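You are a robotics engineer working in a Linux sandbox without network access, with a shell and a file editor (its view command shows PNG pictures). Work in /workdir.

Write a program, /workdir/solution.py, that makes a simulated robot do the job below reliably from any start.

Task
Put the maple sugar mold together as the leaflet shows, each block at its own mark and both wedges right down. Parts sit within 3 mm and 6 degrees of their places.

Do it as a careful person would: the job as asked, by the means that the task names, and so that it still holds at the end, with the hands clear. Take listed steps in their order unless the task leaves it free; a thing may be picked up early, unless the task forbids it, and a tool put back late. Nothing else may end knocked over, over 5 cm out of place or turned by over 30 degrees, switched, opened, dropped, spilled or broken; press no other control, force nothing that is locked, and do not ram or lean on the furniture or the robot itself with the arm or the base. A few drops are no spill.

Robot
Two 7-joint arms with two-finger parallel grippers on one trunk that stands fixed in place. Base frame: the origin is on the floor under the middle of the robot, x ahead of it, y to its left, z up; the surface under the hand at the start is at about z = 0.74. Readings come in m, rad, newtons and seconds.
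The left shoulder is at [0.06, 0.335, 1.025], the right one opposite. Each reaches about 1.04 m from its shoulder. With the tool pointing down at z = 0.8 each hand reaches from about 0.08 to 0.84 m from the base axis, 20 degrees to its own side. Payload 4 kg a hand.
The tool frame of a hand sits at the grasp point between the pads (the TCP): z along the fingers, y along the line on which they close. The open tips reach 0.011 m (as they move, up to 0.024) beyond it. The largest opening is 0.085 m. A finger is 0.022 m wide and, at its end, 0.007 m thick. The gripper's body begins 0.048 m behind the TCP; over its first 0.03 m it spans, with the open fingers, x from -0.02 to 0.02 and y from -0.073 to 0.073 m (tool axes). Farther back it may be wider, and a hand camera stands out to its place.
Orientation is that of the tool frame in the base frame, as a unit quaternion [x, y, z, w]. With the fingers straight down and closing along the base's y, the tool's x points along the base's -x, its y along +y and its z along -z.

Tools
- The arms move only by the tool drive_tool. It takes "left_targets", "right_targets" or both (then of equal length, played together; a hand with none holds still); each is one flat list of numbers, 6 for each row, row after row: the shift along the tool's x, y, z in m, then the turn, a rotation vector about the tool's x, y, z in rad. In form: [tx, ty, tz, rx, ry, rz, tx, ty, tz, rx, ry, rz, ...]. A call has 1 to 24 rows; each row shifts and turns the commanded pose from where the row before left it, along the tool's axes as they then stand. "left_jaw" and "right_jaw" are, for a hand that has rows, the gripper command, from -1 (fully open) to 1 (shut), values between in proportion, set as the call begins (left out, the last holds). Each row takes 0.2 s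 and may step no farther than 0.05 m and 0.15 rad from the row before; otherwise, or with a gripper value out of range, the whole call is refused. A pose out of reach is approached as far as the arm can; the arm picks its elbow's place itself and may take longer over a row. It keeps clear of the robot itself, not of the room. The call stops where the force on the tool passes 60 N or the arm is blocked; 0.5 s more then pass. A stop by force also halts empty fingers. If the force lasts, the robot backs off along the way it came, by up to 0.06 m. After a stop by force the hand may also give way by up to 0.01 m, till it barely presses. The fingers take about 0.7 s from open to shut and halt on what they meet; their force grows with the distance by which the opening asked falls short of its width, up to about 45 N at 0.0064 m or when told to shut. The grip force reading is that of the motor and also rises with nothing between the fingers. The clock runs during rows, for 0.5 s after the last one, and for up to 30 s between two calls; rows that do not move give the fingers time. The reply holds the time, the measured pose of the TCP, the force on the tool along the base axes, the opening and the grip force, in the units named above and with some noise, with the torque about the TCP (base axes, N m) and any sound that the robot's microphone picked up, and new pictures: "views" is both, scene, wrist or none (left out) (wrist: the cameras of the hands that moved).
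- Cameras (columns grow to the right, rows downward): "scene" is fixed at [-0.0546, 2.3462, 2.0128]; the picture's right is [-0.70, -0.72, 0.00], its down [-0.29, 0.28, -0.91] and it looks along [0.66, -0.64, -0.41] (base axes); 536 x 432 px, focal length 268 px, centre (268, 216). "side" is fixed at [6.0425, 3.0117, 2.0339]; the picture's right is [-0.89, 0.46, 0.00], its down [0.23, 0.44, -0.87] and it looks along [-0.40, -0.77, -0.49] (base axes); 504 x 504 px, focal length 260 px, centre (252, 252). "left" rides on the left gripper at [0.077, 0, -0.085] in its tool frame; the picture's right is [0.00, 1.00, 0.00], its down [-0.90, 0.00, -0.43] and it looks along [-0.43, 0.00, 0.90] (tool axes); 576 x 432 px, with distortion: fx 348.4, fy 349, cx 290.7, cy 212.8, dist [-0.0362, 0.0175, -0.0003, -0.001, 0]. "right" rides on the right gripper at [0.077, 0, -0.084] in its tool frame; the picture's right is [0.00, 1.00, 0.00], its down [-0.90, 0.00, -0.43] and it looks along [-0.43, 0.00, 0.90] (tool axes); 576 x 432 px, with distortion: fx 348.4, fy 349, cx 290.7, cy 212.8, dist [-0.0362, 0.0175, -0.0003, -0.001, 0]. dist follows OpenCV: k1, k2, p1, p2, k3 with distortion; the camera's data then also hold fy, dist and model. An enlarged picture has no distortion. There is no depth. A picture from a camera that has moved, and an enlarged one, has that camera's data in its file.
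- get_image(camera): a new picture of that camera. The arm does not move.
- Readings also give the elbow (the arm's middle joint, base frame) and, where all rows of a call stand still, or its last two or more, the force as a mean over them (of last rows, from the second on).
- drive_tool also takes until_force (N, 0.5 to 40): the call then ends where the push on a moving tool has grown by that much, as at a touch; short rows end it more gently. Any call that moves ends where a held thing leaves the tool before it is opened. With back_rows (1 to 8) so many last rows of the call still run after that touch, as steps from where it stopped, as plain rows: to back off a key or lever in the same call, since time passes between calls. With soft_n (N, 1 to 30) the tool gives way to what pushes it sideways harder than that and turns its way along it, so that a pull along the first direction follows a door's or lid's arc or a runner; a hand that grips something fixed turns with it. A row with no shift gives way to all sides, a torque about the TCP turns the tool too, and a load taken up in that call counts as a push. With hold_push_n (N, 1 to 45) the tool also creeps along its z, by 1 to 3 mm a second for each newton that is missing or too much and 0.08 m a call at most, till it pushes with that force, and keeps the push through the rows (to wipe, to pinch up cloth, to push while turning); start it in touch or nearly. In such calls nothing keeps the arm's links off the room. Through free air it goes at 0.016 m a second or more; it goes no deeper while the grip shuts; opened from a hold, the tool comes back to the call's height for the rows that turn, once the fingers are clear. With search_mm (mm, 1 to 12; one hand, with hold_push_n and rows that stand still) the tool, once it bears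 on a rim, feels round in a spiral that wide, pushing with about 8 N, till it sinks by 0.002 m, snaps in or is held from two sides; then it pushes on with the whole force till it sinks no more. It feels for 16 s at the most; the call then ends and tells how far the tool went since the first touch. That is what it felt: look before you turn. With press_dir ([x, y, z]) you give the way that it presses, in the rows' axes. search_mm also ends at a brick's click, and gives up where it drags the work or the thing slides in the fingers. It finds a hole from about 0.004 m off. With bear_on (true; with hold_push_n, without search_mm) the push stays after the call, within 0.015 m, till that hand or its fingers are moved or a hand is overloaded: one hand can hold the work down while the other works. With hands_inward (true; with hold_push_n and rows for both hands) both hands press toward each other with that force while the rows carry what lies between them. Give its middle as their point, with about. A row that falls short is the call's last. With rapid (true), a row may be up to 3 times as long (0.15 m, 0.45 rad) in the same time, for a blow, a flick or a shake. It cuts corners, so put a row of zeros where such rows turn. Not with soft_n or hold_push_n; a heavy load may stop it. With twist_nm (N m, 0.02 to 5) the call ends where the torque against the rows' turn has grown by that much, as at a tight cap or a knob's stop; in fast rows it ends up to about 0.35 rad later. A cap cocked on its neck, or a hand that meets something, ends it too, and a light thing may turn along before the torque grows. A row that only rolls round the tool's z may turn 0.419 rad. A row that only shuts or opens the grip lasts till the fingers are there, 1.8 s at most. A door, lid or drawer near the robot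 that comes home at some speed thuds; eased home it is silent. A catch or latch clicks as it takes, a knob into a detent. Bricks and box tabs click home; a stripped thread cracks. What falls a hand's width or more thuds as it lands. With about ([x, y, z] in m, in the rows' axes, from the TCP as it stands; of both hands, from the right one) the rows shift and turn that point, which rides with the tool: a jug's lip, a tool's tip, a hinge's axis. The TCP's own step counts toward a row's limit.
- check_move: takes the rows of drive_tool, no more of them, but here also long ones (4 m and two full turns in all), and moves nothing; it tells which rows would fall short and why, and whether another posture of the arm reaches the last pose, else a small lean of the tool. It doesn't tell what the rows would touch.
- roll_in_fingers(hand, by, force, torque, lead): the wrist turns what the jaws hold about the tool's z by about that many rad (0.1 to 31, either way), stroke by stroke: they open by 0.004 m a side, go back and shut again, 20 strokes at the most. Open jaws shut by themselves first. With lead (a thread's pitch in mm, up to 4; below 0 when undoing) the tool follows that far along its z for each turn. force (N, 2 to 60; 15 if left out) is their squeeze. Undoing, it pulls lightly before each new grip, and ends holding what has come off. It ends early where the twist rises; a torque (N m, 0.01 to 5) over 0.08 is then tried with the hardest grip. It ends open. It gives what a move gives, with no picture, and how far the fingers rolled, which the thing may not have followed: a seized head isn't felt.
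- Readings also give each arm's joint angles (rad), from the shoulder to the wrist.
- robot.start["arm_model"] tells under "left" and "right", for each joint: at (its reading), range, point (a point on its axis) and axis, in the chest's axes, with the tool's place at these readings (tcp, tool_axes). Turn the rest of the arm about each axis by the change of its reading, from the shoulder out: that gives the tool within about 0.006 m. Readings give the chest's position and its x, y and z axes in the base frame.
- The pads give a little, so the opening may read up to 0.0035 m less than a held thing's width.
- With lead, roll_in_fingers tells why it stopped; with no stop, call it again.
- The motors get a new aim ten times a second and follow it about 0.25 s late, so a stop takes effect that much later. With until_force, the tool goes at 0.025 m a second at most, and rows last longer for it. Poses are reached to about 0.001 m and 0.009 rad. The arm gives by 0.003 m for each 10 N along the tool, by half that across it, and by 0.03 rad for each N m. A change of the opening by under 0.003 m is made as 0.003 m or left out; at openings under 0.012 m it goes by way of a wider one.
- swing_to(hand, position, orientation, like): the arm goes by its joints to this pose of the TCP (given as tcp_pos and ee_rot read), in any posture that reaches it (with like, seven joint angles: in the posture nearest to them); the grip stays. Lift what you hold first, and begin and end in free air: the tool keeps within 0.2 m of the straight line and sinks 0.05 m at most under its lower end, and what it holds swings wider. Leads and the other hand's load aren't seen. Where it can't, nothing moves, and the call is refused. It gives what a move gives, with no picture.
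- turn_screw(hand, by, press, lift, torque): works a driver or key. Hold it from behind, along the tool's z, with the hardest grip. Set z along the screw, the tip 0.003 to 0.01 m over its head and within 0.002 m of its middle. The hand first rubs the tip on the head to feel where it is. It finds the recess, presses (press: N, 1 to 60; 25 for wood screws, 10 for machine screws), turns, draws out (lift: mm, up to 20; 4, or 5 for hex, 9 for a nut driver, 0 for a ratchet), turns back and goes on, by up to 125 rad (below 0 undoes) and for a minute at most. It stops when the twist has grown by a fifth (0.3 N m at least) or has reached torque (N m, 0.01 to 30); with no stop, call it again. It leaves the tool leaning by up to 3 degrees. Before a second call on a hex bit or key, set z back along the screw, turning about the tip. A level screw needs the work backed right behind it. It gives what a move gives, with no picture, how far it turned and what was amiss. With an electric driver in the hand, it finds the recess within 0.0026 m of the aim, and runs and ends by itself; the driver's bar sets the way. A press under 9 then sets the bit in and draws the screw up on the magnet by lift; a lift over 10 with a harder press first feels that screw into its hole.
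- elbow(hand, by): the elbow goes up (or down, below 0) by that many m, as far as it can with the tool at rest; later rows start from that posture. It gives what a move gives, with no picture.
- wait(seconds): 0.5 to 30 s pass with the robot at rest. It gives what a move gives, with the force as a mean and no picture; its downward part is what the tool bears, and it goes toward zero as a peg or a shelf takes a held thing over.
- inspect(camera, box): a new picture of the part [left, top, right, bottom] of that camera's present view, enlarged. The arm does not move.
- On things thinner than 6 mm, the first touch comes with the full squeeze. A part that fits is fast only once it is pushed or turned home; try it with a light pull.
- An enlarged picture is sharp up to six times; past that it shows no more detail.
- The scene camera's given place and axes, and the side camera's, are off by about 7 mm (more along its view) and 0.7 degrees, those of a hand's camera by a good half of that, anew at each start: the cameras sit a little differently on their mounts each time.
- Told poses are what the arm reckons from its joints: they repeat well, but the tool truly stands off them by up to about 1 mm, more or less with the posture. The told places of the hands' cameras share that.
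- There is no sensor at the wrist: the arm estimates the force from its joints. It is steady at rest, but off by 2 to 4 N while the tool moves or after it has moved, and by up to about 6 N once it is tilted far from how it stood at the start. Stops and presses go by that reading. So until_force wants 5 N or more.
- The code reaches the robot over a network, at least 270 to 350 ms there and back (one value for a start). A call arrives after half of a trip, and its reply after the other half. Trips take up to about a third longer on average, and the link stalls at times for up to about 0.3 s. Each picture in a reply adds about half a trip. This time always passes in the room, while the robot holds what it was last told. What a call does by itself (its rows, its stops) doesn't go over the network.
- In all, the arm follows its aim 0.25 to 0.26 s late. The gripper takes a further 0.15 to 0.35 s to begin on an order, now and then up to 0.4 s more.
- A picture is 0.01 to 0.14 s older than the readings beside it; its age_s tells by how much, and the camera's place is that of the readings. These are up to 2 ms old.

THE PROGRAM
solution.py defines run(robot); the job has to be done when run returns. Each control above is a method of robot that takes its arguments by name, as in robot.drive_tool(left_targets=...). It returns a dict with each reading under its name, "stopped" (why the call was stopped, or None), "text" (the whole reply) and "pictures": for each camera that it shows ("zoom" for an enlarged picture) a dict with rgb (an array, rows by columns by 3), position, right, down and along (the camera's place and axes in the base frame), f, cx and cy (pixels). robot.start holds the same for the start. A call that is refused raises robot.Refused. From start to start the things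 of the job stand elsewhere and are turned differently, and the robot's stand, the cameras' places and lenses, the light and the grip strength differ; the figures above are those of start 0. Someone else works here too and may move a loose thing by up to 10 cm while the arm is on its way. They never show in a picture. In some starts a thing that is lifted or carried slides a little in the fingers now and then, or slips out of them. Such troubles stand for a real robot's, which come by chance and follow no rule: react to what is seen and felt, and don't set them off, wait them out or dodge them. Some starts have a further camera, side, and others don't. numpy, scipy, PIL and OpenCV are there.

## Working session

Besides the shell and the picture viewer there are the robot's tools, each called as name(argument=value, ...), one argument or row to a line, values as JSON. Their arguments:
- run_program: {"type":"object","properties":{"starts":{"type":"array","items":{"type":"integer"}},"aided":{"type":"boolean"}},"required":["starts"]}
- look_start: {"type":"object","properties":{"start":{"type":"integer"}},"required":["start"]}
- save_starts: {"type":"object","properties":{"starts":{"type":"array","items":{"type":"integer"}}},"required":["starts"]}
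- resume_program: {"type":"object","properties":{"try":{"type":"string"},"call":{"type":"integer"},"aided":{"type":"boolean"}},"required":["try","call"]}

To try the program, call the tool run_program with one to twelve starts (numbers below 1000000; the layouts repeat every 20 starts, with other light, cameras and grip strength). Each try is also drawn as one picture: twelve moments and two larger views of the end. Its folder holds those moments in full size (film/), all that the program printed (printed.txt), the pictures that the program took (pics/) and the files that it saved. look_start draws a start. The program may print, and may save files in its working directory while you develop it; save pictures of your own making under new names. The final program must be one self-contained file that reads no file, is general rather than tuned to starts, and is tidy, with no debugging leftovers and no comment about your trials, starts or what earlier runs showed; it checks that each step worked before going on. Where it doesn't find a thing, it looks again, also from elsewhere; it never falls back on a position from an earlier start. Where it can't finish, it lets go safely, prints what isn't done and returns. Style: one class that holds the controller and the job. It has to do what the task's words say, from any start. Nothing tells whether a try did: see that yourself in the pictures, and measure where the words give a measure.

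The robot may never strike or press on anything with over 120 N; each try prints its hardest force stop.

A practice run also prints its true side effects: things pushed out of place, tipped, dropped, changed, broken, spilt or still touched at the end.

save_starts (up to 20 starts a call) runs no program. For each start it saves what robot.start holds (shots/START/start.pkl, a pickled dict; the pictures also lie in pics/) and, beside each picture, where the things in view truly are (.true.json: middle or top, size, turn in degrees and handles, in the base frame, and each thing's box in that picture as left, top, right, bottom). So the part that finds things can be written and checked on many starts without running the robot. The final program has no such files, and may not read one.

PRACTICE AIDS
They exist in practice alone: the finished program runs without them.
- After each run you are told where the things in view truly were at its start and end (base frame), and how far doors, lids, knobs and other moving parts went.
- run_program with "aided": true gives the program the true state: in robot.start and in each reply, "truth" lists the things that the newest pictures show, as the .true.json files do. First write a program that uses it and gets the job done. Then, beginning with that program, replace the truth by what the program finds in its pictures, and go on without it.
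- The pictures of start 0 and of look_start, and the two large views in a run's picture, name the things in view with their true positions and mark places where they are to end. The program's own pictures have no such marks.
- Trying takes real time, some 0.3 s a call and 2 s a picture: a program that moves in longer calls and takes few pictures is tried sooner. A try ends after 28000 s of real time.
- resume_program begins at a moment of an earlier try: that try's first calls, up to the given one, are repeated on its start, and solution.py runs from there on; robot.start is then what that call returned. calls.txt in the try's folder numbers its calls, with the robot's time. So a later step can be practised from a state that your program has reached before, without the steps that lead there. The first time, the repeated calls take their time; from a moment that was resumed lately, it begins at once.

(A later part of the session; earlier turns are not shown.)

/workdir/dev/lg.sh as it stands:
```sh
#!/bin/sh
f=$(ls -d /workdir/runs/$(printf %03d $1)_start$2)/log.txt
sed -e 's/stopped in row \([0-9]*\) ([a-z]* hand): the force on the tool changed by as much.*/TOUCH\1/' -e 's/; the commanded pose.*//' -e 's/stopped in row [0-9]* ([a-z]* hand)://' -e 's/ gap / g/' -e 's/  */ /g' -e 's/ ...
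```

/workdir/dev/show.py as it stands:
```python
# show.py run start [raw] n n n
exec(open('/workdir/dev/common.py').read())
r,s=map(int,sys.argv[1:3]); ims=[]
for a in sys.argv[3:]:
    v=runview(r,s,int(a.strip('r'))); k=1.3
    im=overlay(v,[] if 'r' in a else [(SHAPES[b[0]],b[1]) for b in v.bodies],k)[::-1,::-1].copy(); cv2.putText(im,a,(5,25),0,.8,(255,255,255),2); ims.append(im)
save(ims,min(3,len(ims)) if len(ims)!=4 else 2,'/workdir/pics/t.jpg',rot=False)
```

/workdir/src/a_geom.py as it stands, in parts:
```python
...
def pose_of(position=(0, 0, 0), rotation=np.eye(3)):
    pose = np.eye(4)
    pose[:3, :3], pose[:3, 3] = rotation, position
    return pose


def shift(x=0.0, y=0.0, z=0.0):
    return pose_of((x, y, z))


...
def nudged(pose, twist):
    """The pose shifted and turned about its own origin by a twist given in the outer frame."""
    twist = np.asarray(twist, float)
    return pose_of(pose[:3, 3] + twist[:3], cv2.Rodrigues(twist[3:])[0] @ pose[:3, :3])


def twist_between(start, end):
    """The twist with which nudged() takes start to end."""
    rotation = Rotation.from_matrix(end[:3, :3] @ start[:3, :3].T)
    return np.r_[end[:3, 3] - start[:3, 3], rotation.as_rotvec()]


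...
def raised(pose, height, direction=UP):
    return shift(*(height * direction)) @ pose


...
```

View /workdir/pics/t.jpg

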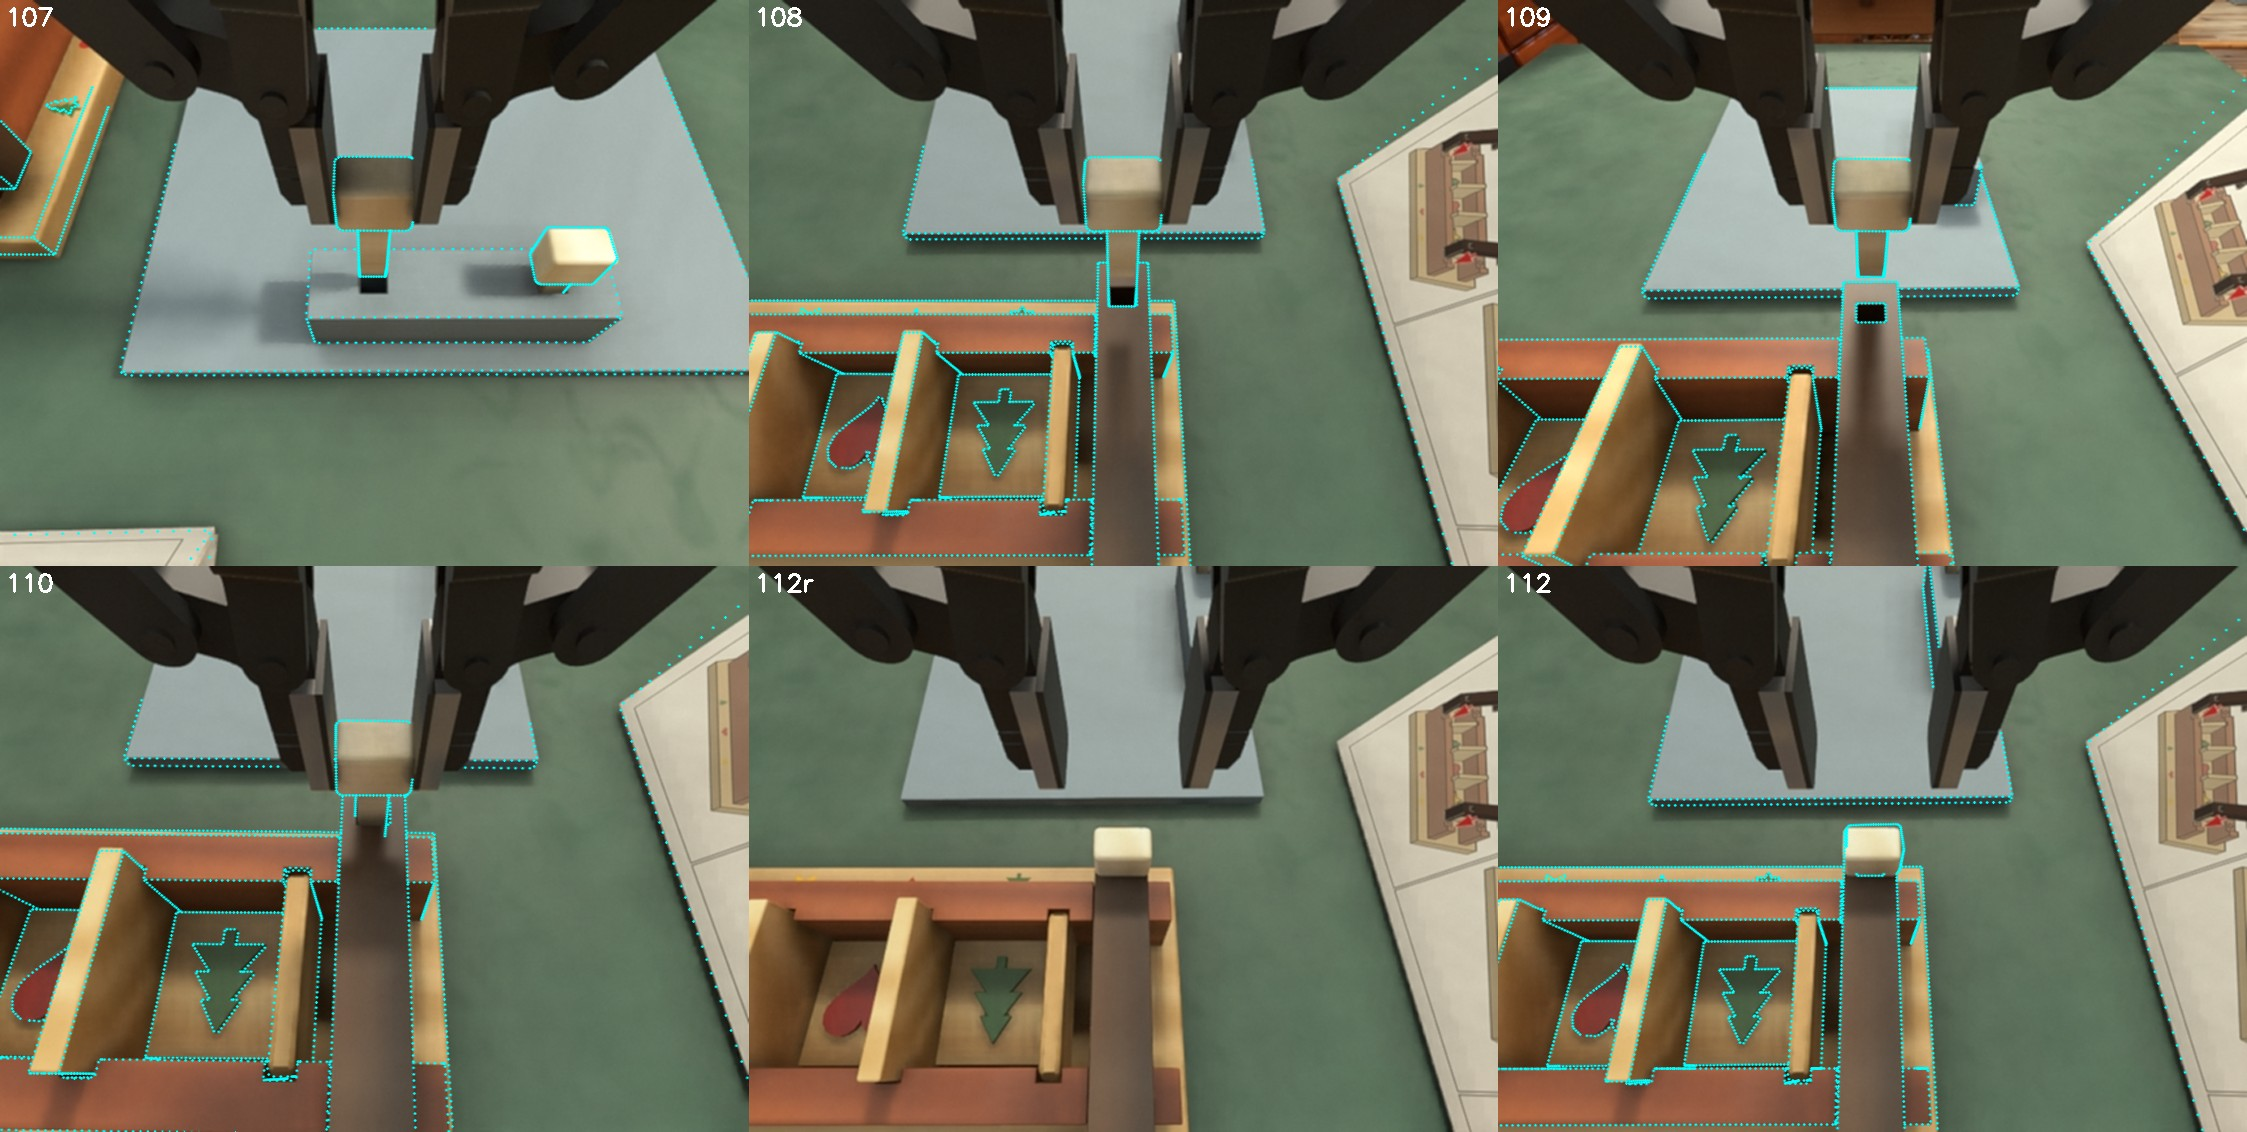

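```bash
cd /workdir && dev/lg.sh 15 9 > /tmp/l9.txt; n=$(grep -n "SEATED divider" /tmp/l9.txt | tail -1 | cut -d: -f1); tail -n +$n /tmp/l9.txt | grep -v "see base" | cut -c1-130 | head -215
```

```text
SEATED divider after the star [-0.16 -0.7 0.35] [0.51 -0.57 0.52]
CHECKPOINT 324
 drive t540 r 15 err [0.3 -1. -1.6 0.38 0.15 -0.15] F [-0.5 0.6 0.2] g17.7 q7 1.9 
CHOOSE yoke left ['tree-end yoke'] cost 1.75 tip [0. 30. 36.5] dir [0. -0. -1.] w 22 [44. 32.] lean [6. 0.] of 1600 2.8s
 drive t546 l 24 err [-0.51 -1.19 0.12 -0.11 -0.08 0.17] F [1.3 1.9 0. ] g44.1 q7 -0.9 
 drive t547 l 1 err [-0.51 -1.09 0.72 -0.21 -0.14 0.08] F [1.2 1.6 0.5] g44.1 q7 -0.9 
 pic 80 left
 see yoke 0.92 213 n3 [0.44 -0.61 -1.37 0.21 -0.12 -0.1 ]
 drive t550 l 4 err [0.03 -0.95 0.38 -0.42 -0.02 0.18] F [1.6 2.3 0.5] g44.1 q7 -0.9 
 pic 81 left
 see yoke 0.90 207 n1 [0.13 0.07 0.15 0.14 -0.08 0.05]
 drive t553 l 1 err [0.12 -0.89 0.49 -0.1 0.2 0.11] F [2.6 2.1 -0.4] g44.1 q7 -0.9 
 drive t556 l 8 err [0.77 -0.43 0.56 -0.1 0.2 0.11] F [1.8 0.9 2.2] g44.1 q7 -0.9 uf9 
 drive t557 l 1 err [0.52 -0.35 0.25 -0.08 0.16 0.08] F [1.8 0.8 2.4] g22.0 q7 -0.9 
 drive t558 l 2 err [0.32 -0.38 -0.3 -0.07 0.13 0.07] F [0.8 2. 1.3] g22.0 q7 -0.9 
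 pic 82 left
 see yoke 0.91 171 n1 [0.14 0.13 0.56 0.14 -0.05 0.12]
CHECKPOINT 339
CHOOSE yoke left ['tree-end yoke'] cost 0.00 tip [0. 30.19 36.36] dir [0. 0.01 -1. ] w 22 [32.] lean [0.] of 2 0.0s
 drive t565 l 14 err [-0.99 0.76 -0.12 -0.19 -0.26 -0.1 ] F [0. 0. -2.2] g22.0 q7 -1.9 
 pic 83 left
 see yoke 0.90 171 n1 [0.03 0.29 0.39 0.33 -0.07 0.09]
 offset [0.23 -0.91 44.16] [0.4 -0.66 44.91]
 drive t569 l 2 err [-0.31 -0.25 0.87 0.17 -0.33 -0.07] F [-0.2 -0.1 -1.7] g22.0 q7 -1.9 
 pic 84 left
 see yoke 0.92 171 n1 [0. 0. 0.01 0.04 0. -0.01]
 offset [0.16 0.46 31.01] [0.36 0.74 31.86]
 drive t572 l 1 err [-0.46 -0.22 1.25 0.2 -0.36 -0.05] F [-0.2 0. -1.7] g22.0 q7 -1.9 
 drive t575 l 11 err [-0.66 -1.12 -0.05 0.04 0.24 0.1 ] F [-0.4 -1.2 1. ] g22.0 q7 -1.9 uf10 
 pic 85 left
 see yoke 0.90 171 n1 [-0.01 0.01 0.05 0.03 0.02 -0.03]
 offset [0.19 1.19 10.78] [0.38 1.32 11.23]
 drive t578 l 1 err [-0.59 0.02 0.52 0.03 0.21 0.07] F [-0.4 -1.1 1.4] g22.0 q7 -1.9 
 drive t581 l 8 err [-0.57 -0.59 9.72 0.31 -0.15 0.07] F [1.3 0.8 0.7] g22.0 q7 -1.9 uf10 TOUCH8
 pic 86 left
 see yoke 0.92 172 n1 [-0.02 0.41 0.38 0.57 0.04 0.02]
 offset [0.28 0.16 5.52] [0.54 0.71 7.07]
 drive t600 l 1 err [3.8 -3.4 -5.4 0.37 0.28 1.4 ] F [-3. 2.6 9.2] g22.0 q7 -1.9 SEARCH 
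 pic 87 left
 see yoke 0.92 172 n1 [0.68 2.26 2.52 3.29 -0.81 -0.26]
 offset [-1.31 3.38 -2.56] [-0.48 7.65 8.58]
 drive t603 l 2 err [-1.34 -0.3 -5.57 0.44 0.05 0.44] F [-0.1 1.6 -0.6] g22.0 q7 -1.8 
 drive t604 l 1 err [1.16 0.1 0.63 0.35 -0.04 0.03] F [-1.4 -0.2 -1.1] g22.0 q7 -1.8 
 pic 88 left
 see yoke 0.91 172 n1 [0.02 0.22 0.34 0.29 -0.02 0.06]
 offset [-1.22 -0.45 11.62] [-1.02 0.06 13.14]
 drive t607 l 1 err [0.97 0.57 0.36 0.03 0.02 -0.01] F [0.3 0.2 -1. ] g22.0 q7 -1.8 
 drive t610 l 8 err [0.77 -1.33 6.26 0.31 -0.34 0. ] F [-2.3 2.6 4.7] g22.0 q7 -1.8 uf10 
 pic 89 left
 see yoke 0.91 170 n1 [0.64 2.3 2.41 3.32 -1.19 0.21]
 offset [-1.35 -1.9 -0.64] [-0.53 1.56 8.6 ]
 drive t629 l 1 err [0.8 -2.6 -1.9 -0.54 -0.37 1.33] F [4.7 2.5 6.1] g22.0 q7 -1.8 SEARCH 
 pic 90 left
 see yoke 0.93 170 n1 [0.05 0.1 0.44 0.02 0.11 -0.1 ]
 offset [-2.17 1.31 -1.37] [1.28 4.77 6.69]
 drive t632 l 2 err [-3.24 -0.41 -4.8 0.05 0.78 -0.82] F [0.4 2. 1.3] g22.0 q7 -1.8 
 drive t633 l 1 err [-0.64 -0.01 -0.9 0.26 -0.2 -0.34] F [-0.9 0.9 0.9] g22.0 q7 -1.8 
 pic 91 left
 see yoke 0.93 169 n1 [-0.06 -0.12 -0.17 -0.09 0.07 -0.04]
 offset [-2.62 -0.22 10.14] [-2.58 0.02 10.83]
 drive t637 l 1 err [-0.62 0.06 -1.67 0.1 -0.16 -0. ] F [-0.3 -1.2 0.2] g22.0 q7 -1.8 
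 drive t638 l 1 err [-0.32 -0.04 -0.37 0.1 -0.16 -0. ] F [0.1 -1.1 0.7] g22.0 q7 -1.8 
 drive t640 l 8 err [0.09 0.08 4.33 0.26 -0.18 -0. ] F [-2.4 -0.1 8.1] g22.0 q7 -1.8 uf10 
 pic 92 left
 see yoke 0.93 169 n1 [0. 0.22 0.36 0.27 -0.05 0.04]
 offset [-0.27 -0.95 -0.43] [-0.09 -0.37 1.16]
 drive t644 l 1 err [0. 0. -0.2 -0. 0. 0. ] F [-0.9 -1.3 0.8] g31.5 q7 -1.8 
 drive t646 l 5 err [0.19 0.71 -3.79 0.07 -0.09 0.01] F [1.1 0.5 1.1] g31.5 q7 -1.8 
 pic 93 left
SEATED tree-end yoke [-0.18 -0.89 -0.89] [-0.12 -0.35 0.61]
CHECKPOINT 381
CHOOSE yoke left ['star-end yoke'] cost 2.12 tip [0. -54. 36.5] dir [0. -0. -1.] w 22 [44. 32.] lean [6. 0.] of 400 0.7s
 drive t653 l 16 err [-0.26 0.97 -5.07 -0.24 0.25 -0.1 ] F [-1.4 -1.2 1.3] g43.5 q7 0.3 
 pic 94 left
 see yoke 0.96 181 n3 [-0.73 0.11 -0.17 0.21 0.39 -0.1 ]
 drive t656 l 3 err [0.18 -0.73 -0.43 0.06 -0.05 0.09] F [-1.1 -0.9 1.1] g43.5 q7 0.3 
 pic 95 left
 see yoke 0.95 177 n1 [-0.06 -0.1 0.11 -0. 0.02 0.07]
 drive t659 l 1 err [0.24 -0.79 -0.36 0.07 -0.07 0.02] F [-1.1 -1. 1.1] g43.5 q7 0.3 
 drive t662 l 8 err [0.65 -0.3 -0.13 0.07 -0.07 0.02] F [1.5 0.9 1.3] g43.5 q7 0.3 uf9 
 drive t663 l 1 err [0.52 -0.24 0.4 0.05 -0.06 0.02] F [1.2 1. 1.4] g22.0 q7 0.3 
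 drive t664 l 2 err [0.42 -1.09 0.52 0.04 -0.05 0.02] F [1.7 -0.8 1. ] g22.0 q7 0.3 
 pic 96 left
 see yoke 0.89 155 n1 [0.43 -0.57 0.46 -0.35 -0.52 -0.41]
CHECKPOINT 394
CHOOSE yoke left ['star-end yoke'] cost 0.01 tip [0.21 -53.54 37.01] dir [-0. -0.01 -1. ] w 22 [32.] lean [1.] of 1 0.0s
 drive t668 l 14 err [256.73 53.04 32.51 5.24 1.72 67.98] F [-0.7 0.3 5.1] g0.0 q7 0.3 the held thing left the tool
SAID Setback: the yoke slipped out of the left hand.
 at check_holds:937 < drive:948 < travel:1028 < insert:1457 < set_in:1478 < deliver:1410 < advance:1560 < build:1571
CHECKPOINT 396
RECOVER
 drive t674 l 21 err [-0.27 -0.5 0.14 -0.25 -0.21 -0.08] F [0.5 0.7 1. ] g85.1 q7 -2.0 
 pic 97 left
 drive t679 l 11 err [0.04 0.21 -0.4 0.11 0.14 -0.07] F [0.6 -1.8 0.9] g85.1 q7 -3.0 
 pic 98 left
 drive t686 l 24 err [0.54 -0.13 0.67 -0.09 -0.16 -0. ] F [0.7 1.7 1.2] g85.1 q7 -0.2 
 drive t691 l 18 err [0.69 -0. 0.14 -0.37 -0.32 0.25] F [-0.5 2.1 1. ] g85.1 q7 1.8 
 pic 99 left
STOCK 8s missing {} lost False table 0.7402
 + wedge [757.24 335.82 782.32] [88. -1. -3.] 
 + yoke [755.94 221.69 762.96] [-163. 89. -64.] 
CHECKPOINT 406
CHOOSE none of 0 0.0s
PASS 0.4s yoke left [] cost 2.79 tip [9.23 39.74 35. ] dir [0.97 0.26 0. ] w 18 [40.] lean [14.] 
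 -> yoke right ['star-end yoke'] cost 2.23 tip [0. -54. 34.5] dir [0. -0. -1.] w 22 [32.] lean [0.] 
 at [0.46 0.24 0.8 ] [array([0.03, -0.62, -0.78]), array([0.14, 0.78, -0.61])]
CHOOSE yoke left [] cost 2.79 tip [9.23 39.74 35. ] dir [0.97 0.26 0. ] w 18 [40.] lean [14.] of 1 0.0s
 drive t707 l 21 err [0.21 -0.25 -0.11 -0.13 0.2 0.16] F [-0.4 1.3 0.3] g40.5 q7 -0.1 
 pic 100 left
 see yoke 0.83 346 n5 [-1.5 0.37 -1.85 0.24 -0.5 -0.05]
 drive t710 l 4 err [0.03 -0.25 -0.03 0.29 -0.04 0.07] F [-1.2 2.4 0.9] g40.5 q7 -0.1 
 pic 101 left
 see yoke 0.84 258 n1 [-0.05 -0.29 0.89 -0.04 -0.08 0.12]
 drive t713 l 1 err [-0.03 0.56 0.32 0.22 0.05 -0.06] F [-1.3 1.4 1.1] g40.5 q7 -0.1 
 drive t716 l 8 err [0.42 0.11 -0.09 0.22 0.05 -0.06] F [-0.2 -0.9 0.8] g40.5 q7 -0.1 uf9 
 drive t717 l 1 err [0.24 0.19 -0.07 -0.3 -0.04 0.01] F [0. -0.5 0.7] g18.1 q7 -0.1 
 drive t719 l 2 err [-0.11 -0.15 0.04 -0.24 -0.03 0. ] F [1.7 1.4 1.1] g18.1 q7 -0.1 
 pic 102 left
 see yoke 0.85 183 n1 [-0. 0.23 -1.22 -0.58 -0.23 -0.05]
CHECKPOINT 419
CHOOSE none of 0 0.0s
PASS 0.1s yoke left [] cost 0.22 tip [8.64 40.08 35.16] dir [0.97 0.25 -0.01] w 18 [] lean [] 
 -> yoke right ['star-end yoke'] cost 2.35 tip [0. -42. 36.5] dir [0. -0. -1.] w 22 [32.] lean [0.] 
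 at [0.56 0.26 0.83] [array([-0.09, -0.7 , -0.71]), array([-0.18, 0.71, -0.69])]
HAND_OVER
 drive t724 l 12 err [-0.26 -0.18 -0.2 0.14 -0.05 -0.13] F [3.2 -1.7 0.6] g18.1 q7 0.1 
 pic 103 left
 see yoke 0.91 172 n1 [0.08 -1. -0.87 0.84 -1.65 1.38]
 drive t730 r 18 err [1.16 -0.61 0.78 0.56 0.18 -0.24] F [0.2 2.7 1.9] g37.6 q7 2.1 
 pic 104 right
 see yoke 0.97 278 n5 [1.59 0.57 -2.53 0.11 -0.8 0.82]
 drive t734 r 4 err [1.41 -0.75 1.69 0.19 -0.13 -0.07] F [0.3 1.8 1.6] g37.6 q7 2.1 
 drive t735 r 1 err [1.01 -0.75 2.09 0.19 -0.13 -0.07] F [-0.1 1.6 1.6] g37.6 q7 2.1 
 pic 105 right
 see yoke 0.97 275 n1 [0.12 -0.07 0.35 -0.05 -0.08 -0.07]
 drive t738 r 1 err [1.07 -0.78 1.62 0.24 -0.04 0. ] F [0. 1.7 1.7] g37.6 q7 2.1 
 drive t739 r 1 err [1.07 -0.88 0.42 0.24 -0.04 0. ] F [0. 2.3 1.5] g37.6 q7 2.1 
 drive t741 r 8 err [0.05 -0.09 -0.31 0.14 0.07 0.06] F [-0.1 1.5 1.2] g37.6 q7 2.1 uf9 
 drive t743 r 1 err [0.04 -0.37 -0.05 0.11 0.06 0.05] F [-0.8 1.9 1.2] g22.0 q7 2.1 
 drive t744 l 1 err [0.19 -0.35 -0.26 0.22 -0.03 -0.11] F [2.5 -0.7 -0.3] g30.0 q7 0.1 
 drive t746 l 5 err [-0.18 0.01 -0.13 -0. 0. 0. ] F [2.5 -0.4 0.1] g30.0 q7 0.1 
 drive t751 l 23 err [0.6 -0.7 -0.6 -0.12 -0.22 -0.1 ] F [-0.8 0.1 0.4] g30.0 q7 1.9 
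 pic 106 right
 see yoke 0.91 235 n1 [0.15 -0.18 -0.08 -0.19 0.16 -0.03]
CHECKPOINT 438
CHOOSE yoke right ['star-end yoke'] cost 0.69 tip [0.19 -42.14 36.59] dir [-0.01 -0. -1. ] w 22 [32.] lean [0.] of 1 0.0s
 drive t758 r 20 err [1.11 0.87 1.14 -0.01 0.21 -0.02] F [0.5 1.1 0.1] g22.0 q7 0.3 
 pic 107 right
 see yoke 0.89 245 n1 [0.6 2.49 -2.46 3.15 -0.89 -0.11]
 offset [-1. -2.47 39.58] [-0.57 0.13 46.42]
 drive t762 r 2 err [-0.02 0.73 0.45 0.01 0.02 0.13] F [0.5 0.1 -0.8] g22.0 q7 0.3 
 pic 108 right
 see yoke 0.92 246 n1 [0.04 0.19 -0.46 0.43 -0.04 0. ]
 offset [-0.48 -0.29 30.3 ] [-0.17 0.16 31.49]
 drive t765 r 1 err [0.64 0.22 0.39 0.1 -0.15 0.08] F [-0.2 -0.1 -1. ] g22.0 q7 0.3 
 drive t768 r 11 err [0.33 -0.51 -0.01 0.03 -0.06 0.08] F [0.4 0.7 0.6] g22.0 q7 0.3 uf10 
 pic 109 right
 see yoke 0.91 246 n1 [-0. 0.13 0.1 0.07 0.05 -0.01]
 offset [-0.66 0.43 9.95] [-0.49 0.62 10.46]
 drive t772 r 1 err [0.38 -0.8 0.37 0.28 -0.06 0.03] F [0.4 0.7 0.7] g22.0 q7 0.3 
 drive t774 r 8 err [0.47 -0.3 4.37 -0.44 0.11 0.03] F [-1.7 -0.6 6.9] g22.0 q7 0.3 uf10 
 pic 110 right
 see yoke 0.88 247 n1 [-0. 0.02 0.15 -0.07 0.02 0.01]
 offset [-0.5 0.19 -0.29] [-0.22 0.57 0.7 ]
 drive t778 r 1 err [-0.1 -0.1 0. 0.07 -0.09 0. ] F [-0.9 0.8 0.5] g31.9 q7 0.3 
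 drive t780 r 5 err [-0.33 0.19 -3.65 -0. 0. 0. ] F [1.1 -0.5 0.3] g31.9 q7 0.3 
 pic 111 right
SEATED star-end yoke [-0.39 0.28 -0.7 ] [0.31 0.5 -0.39]
CHECKPOINT 457
 drive t786 r 16 err [-1. -1.3 -5.6 0.38 0.15 -0.15] F [1. -0.6 0.6] g31.9 q7 2.2 
CHOOSE wedge left ['tree-end wedge'] cost 1.38 tip [0. -0. 46.5] dir [0. -0. -1.] w 22 [44. 32.] lean [3. 1.] of 1740 0.1s
 drive t791 l 17 err [-0.58 0.52 -0.91 -0.04 0.03 -0.02] F [0.3 -0.4 1.1] g44.1 q7 -0.1 
 pic 112 left
 see wedge 0.95 100 n2 [-2.43 0.22 -4.03 -0.24 0.89 -0.69]
 drive t794 l 4 err [-0.12 0.94 -0.01 0.11 0.06 0.22] F [-0.3 1.3 2. ] g44.1 q7 -0.1 
 pic 113 left
 see wedge 0.96 108 n1 [0.5 -0.07 1.68 -0.15 0.12 -0.25]
 drive t797 l 1 err [0.27 0.64 -0.8 0.26 -0.05 0.47] F [0.5 2. 1.8] g44.1 q7 -0.1 
 drive t799 l 8 err [-0.13 0.6 -0.01 -0.08 -0.05 0. ] F [0.8 1.9 3.1] g44.1 q7 -0.0 uf9 
 drive t801 l 1 err [-0. 0.38 0.09 -0.06 -0.04 0. ] F [0.8 1.8 3.1] g22.0 q7 -0.0 
 drive t803 l 6 err [-0.2 0.3 0.27 -0.05 -0.03 0. ] F [-0.8 0.2 2.4] g22.0 q7 -0.0 
 pic 114 left
 see wedge 0.96 141 n1 [-0.9 -1.21 -0.17 -1.39 0.88 -0.15]
CHECKPOINT 471
CHOOSE wedge left ['tree-end wedge'] cost 0.01 tip [0.14 -0.16 46.74] dir [0.02 -0.02 -1. ] w 22 [32.] lean [1.] of 4 0.0s
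 drive t809 l 15 err [0.45 -0.44 0.88 -0.13 0.11 0.12] F [-1.9 -2. 1.2] g22.0 q7 1.2 
 pic 115 left
 see wedge 0.88 137 n11 [0.66 1.47 2.35 3.53 -1.35 -0.22]
 offset [-0.47 -1.66 59.64] [-0.01 2.18 60.74]
 drive t813 l 2 err [-0.06 -0.53 0.83 -0.1 0.03 -0.19] F [-0.7 -0.7 2.7] g22.0 q7 1.2 
 pic 116 left
 see wedge 0.89 148 n1 [-0.44 -1.52 -0.43 -2.07 0.59 -0.21]
 offset [-0.62 -0.57 45.04] [-0.53 1.79 45.6 ]
 drive t816 l 1 err [0.51 0.07 0.33 0.07 -0.04 0.02] F [-0.9 0.3 1.7] g22.0 q7 1.2 
 drive t821 l 24 err [3.89 4.38 9.27 0.49 -0.58 0.19] F [-0.5 3.7 12.3] g22.0 q7 1.1 uf25 
 drive t823 l 3 err [3.9 3.39 13.78 0.31 -0.72 0.2 ] F [-1.2 3.8 18. ] g22.0 q7 1.1 uf25 
 pic 117 left
 see wedge 0.79 77 n11 [0.28 4.84 0.22 -2.26 2.42 0.6 ]
 offset [-3.86 -11.24 4.99] [-2.72 -8.49 5.96]
 drive t842 l 1 err [1.6 0.4 -1.1 -0.44 0.94 -1.07] F [-2.9 3. 11.1] g22.0 q7 1.2 SEARCH 
 pic 118 left
 see wedge 0.75 76 n11 [-0.4 0.2 -0.27 0.01 0.43 0.51]
 offset [-5.04 -13.81 3.47] [-2.91 -10.33 4.95]
 drive t846 l 4 err [-0.13 0.12 -6.24 0.6 -0.2 1.04] F [0.9 3.8 1.6] g22.0 q7 1.1 
 drive t847 l 1 err [-0.53 -1.08 0.06 -0.52 -0.21 0.11] F [0. -1. 1.3] g22.0 q7 1.1 
 pic 119 left
 see wedge 0.93 87 n101 [7.97 31.99 2.55 38.4 -10.6 1.18]
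 offset [2.07 -40.79 29.32] [3.21 -1.89 47.99]
 drive t855 l 15 err [0.19 -0.25 0.28 -0.62 0.15 -0.1 ] F [2. -0.2 0.1] g22.0 q7 1.5 
 drive t861 l 24 err [4.26 -0.28 11.92 -1.32 -0.42 0.2 ] F [5.9 2. 14.6] g22.0 q7 1.6 uf25 
 drive t862 l 3 err [1.66 -1.18 6.23 -0.96 -0.19 0.02] F [3.2 0.8 6.2] g22.0 q7 1.6 uf25 
 pic 120 left
 see wedge 0.83 56 n1 [0.15 0.81 1.52 -0.55 0.1 0.09]
 offset [1.75 -11.49 -3.32] [2.55 -9.48 -2.84]
 drive t866 l 1 err [-1. -0.2 -3.4 0.14 0.19 -0.15] F [0.2 -0.4 -1.1] g31.5 q7 1.6 
```

```bash
cd /workdir && python dev/show.py 15 9 116 117 117r 118r 119 120
```

```text
(no output)
```

View /workdir/pics/t.jpg

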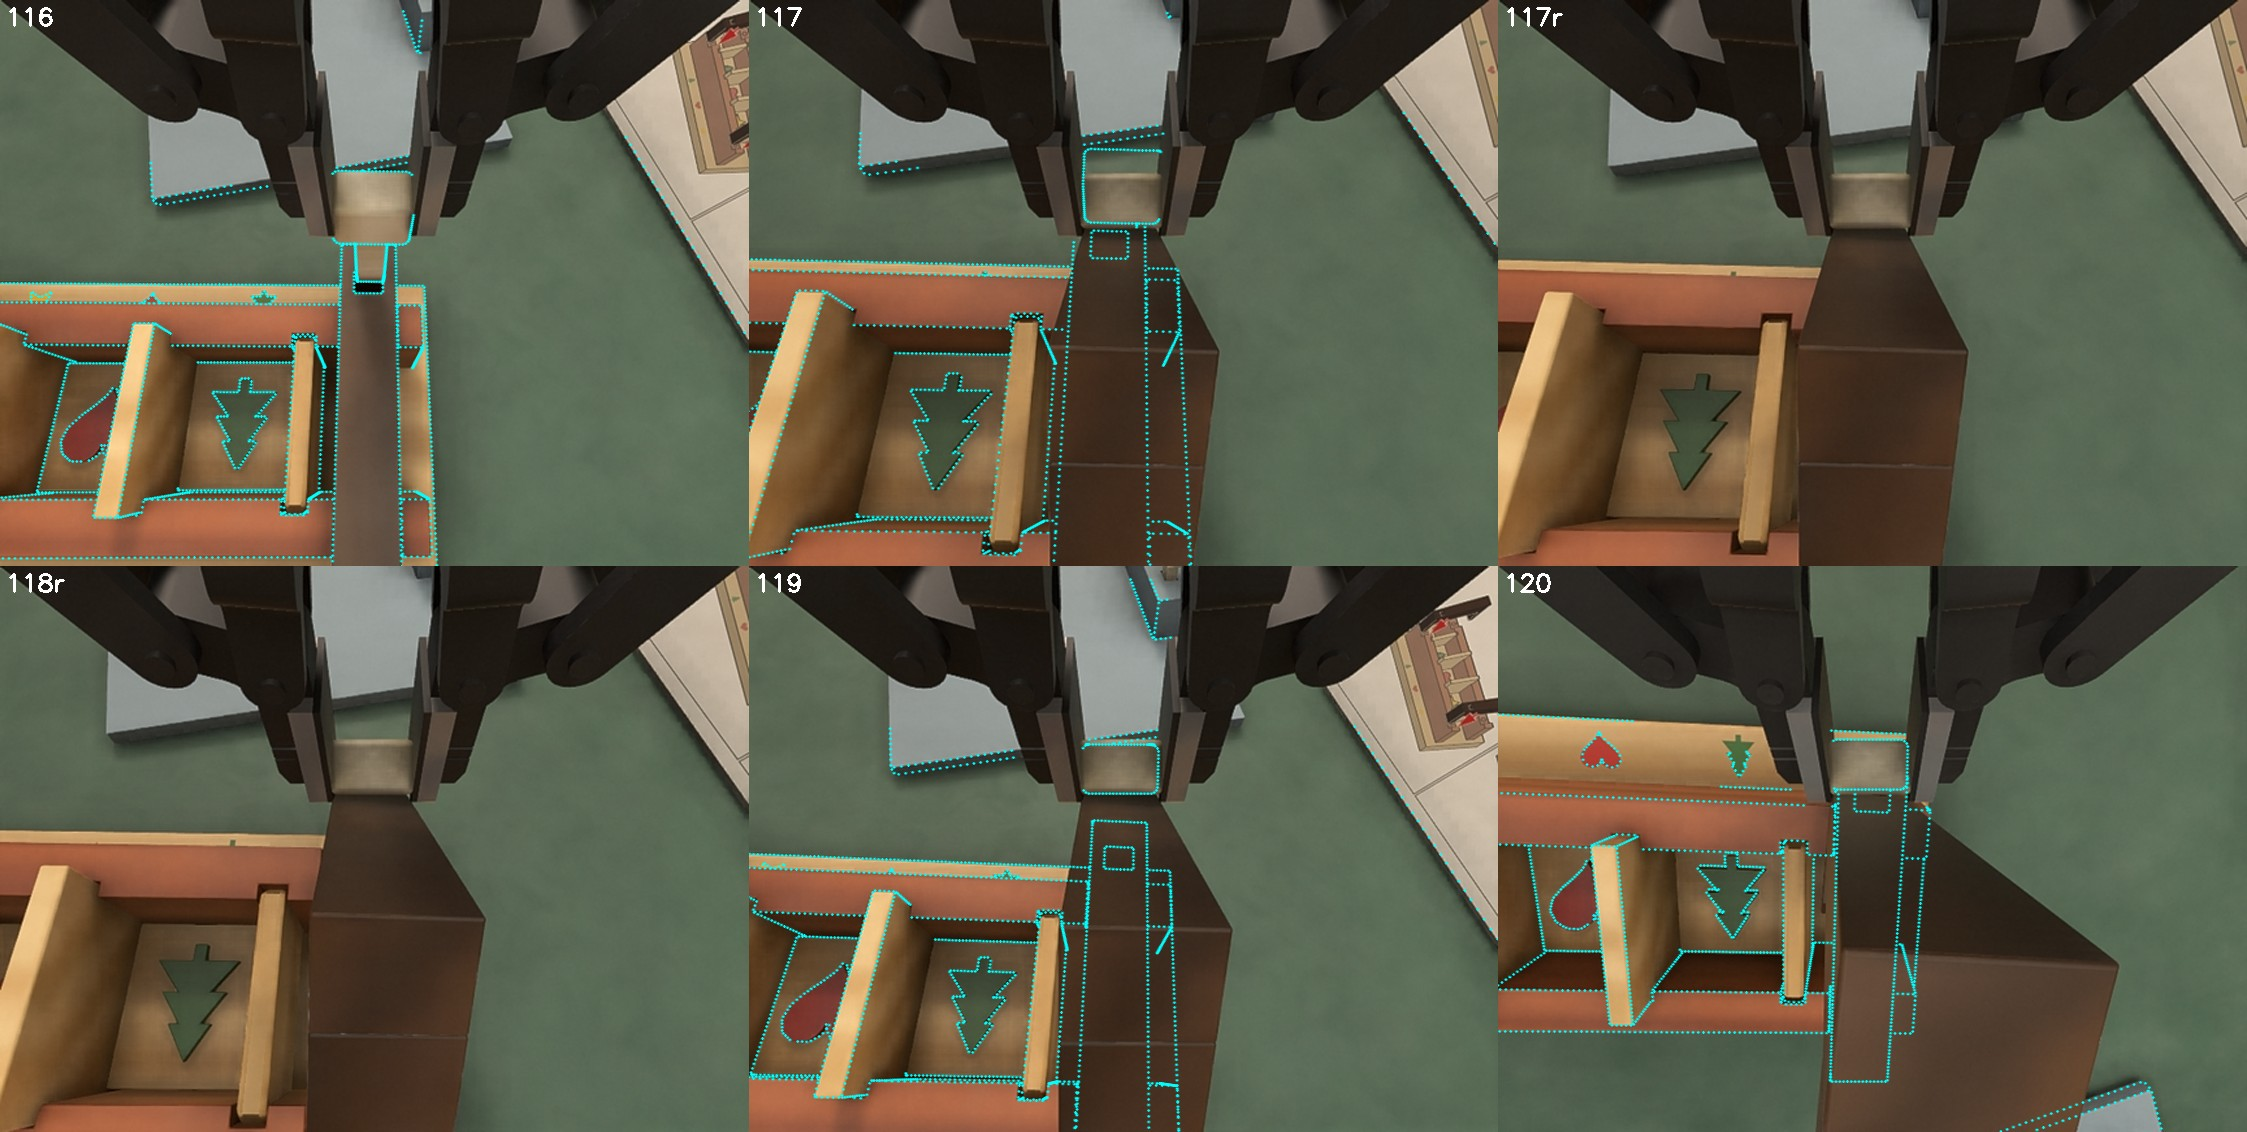

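```bash
cd /workdir && cp solution.py /tmp/sol_keep.py && cat src/a_geom.py > solution.py && cat >> solution.py <<'EOF'

def run(robot):
    import pickle
    rng = np.random.default_rng(1)
    out = []
    def pose(r, h): return pose_of(r[h + '_tcp_pos'], Rotation.from_quat(r[h + '_ee_rot']).as_matrix())
    for hand, goal in (('left', (0.55, 0.1, 0.90)), ('right', (0.62, -0.05, 0.90))):
        aim = [pose(robot.wait(seconds=0.5), hand)]
        def go(poses, tag, **k):
            rows = [twist_between(np.eye(4), inverse(a) @ b) for a, b in zip([aim[0]] + poses, poses)]
            r = robot.drive_tool(**{hand + '_targets': np.ravel(rows).tolist()}, **k)
            aim[0] = poses[-1]
            p = pose(r, hand); p2 = pose(robot.wait(seconds=0.5), hand)
            out.append((hand, tag, aim[0].copy(), p, p2))
        home = aim[0]
        tgt = pose_of(goal, aim[0][:3, :3])
        tw = twist_between(aim[0], tgt)
        go([nudged(aim[0], tw * s / 12) for s in range(1, 13)], 'far')
        for rep in range(3):
            for i in range(6): go([raised(aim[0], -0.002)], 'down')
            for i in range(6):
                d = rng.uniform(-0.0008, 0.0008, 2)
                go([shift(*d, -0.001) @ aim[0]], 'diag')
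            for i in range(5):
                d = rng.uniform(-0.0008, 0.0008, 2)
                go([shift(*d, 0) @ aim[0]], 'lat')
            for i in range(4):
                d = rng.uniform(-0.0008, 0.0008, 2)
                a = shift(*d, 0) @ aim[0]
                go([raised(a, 0.006), raised(a, 0.006), raised(a, 0.004), raised(a, 0.002), a], 'updown')
                go([raised(a, -0.002), raised(a, -0.004)], 'down4')
            go([raised(aim[0], 0.034)], 'up')
        tw = twist_between(aim[0], home)
        go([nudged(aim[0], tw * s / 12) for s in range(1, 13)], 'far')
    pickle.dump(out, open('servo.pkl', 'wb'))
EOF
```

```text
(no output)
```

run_program(
  starts=[0],
  aided=true,
)

```text
start 0: the program ran to its end; ended at 426 s after 322 calls; force stops 0; side effects: none; picture: runs/016_start0/film.png
truly, at the start (base frame, m): mold base middle [0.504, -0.006, 0.771], turned -180.0 degrees; tree block middle [0.413, -0.384, 0.749], turned 95.0 degrees; heart block middle [0.522, -0.175, 0.756], turned -85.0 degrees; star block middle [0.525, -0.304, 0.76], turned 45.0 degrees; divider middle [0.61, -0.245, 0.783], turned -90.0 degrees; divider middle [0.61, -0.305, 0.783], turned -90.0 degrees; divider middle [0.61, -0.365, 0.783], turned -90.0 degrees; mold side middle [0.508, 0.32, 0.773], turned -90.0 degrees; yoke middle [0.62, 0.391, 0.773], turned 0.0 degrees; wedge middle [0.683, 0.354, 0.781], turned -90.0 degrees; mold side middle [0.56, 0.32, 0.773], turned 90.0 degrees; yoke middle [0.62, 0.247, 0.773], turned 0.0 degrees; wedge middle [0.683, 0.284, 0.781], turned -90.0 degrees; mold print board middle [0.565, -0.305, 0.752], turned -90.0 degrees; mold frame board middle [0.598, 0.32, 0.76], turned -90.0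 degrees; sugar mold leaflet middle [0.847, 0.077, 0.873], turned -92.0 degrees
truly, at the end (base frame, m): mold base middle [0.504, -0.006, 0.771], turned -180.0 degrees; tree block middle [0.413, -0.384, 0.749], turned 95.0 degrees; heart block middle [0.522, -0.175, 0.756], turned -85.0 degrees; star block middle [0.525, -0.304, 0.76], turned 45.0 degrees; divider middle [0.61, -0.245, 0.783], turned -90.0 degrees; divider middle [0.61, -0.305, 0.783], turned -90.0 degrees; divider middle [0.61, -0.365, 0.783], turned -90.0 degrees; mold side middle [0.508, 0.32, 0.773], turned -90.0 degrees; yoke middle [0.62, 0.391, 0.773], turned 0.0 degrees; wedge middle [0.683, 0.354, 0.781], turned -90.0 degrees; mold side middle [0.56, 0.32, 0.773], turned 90.0 degrees; yoke middle [0.62, 0.247, 0.773], turned 0.0 degrees; wedge middle [0.683, 0.284, 0.781], turned -90.0 degrees; mold print board middle [0.565, -0.305, 0.752], turned -90.0 degrees; mold frame board middle [0.598, 0.32, 0.76], turned -90.0 degrees; sugar mold leaflet middle [0.847, 0.077, 0.873], turned -92.0 degrees
```

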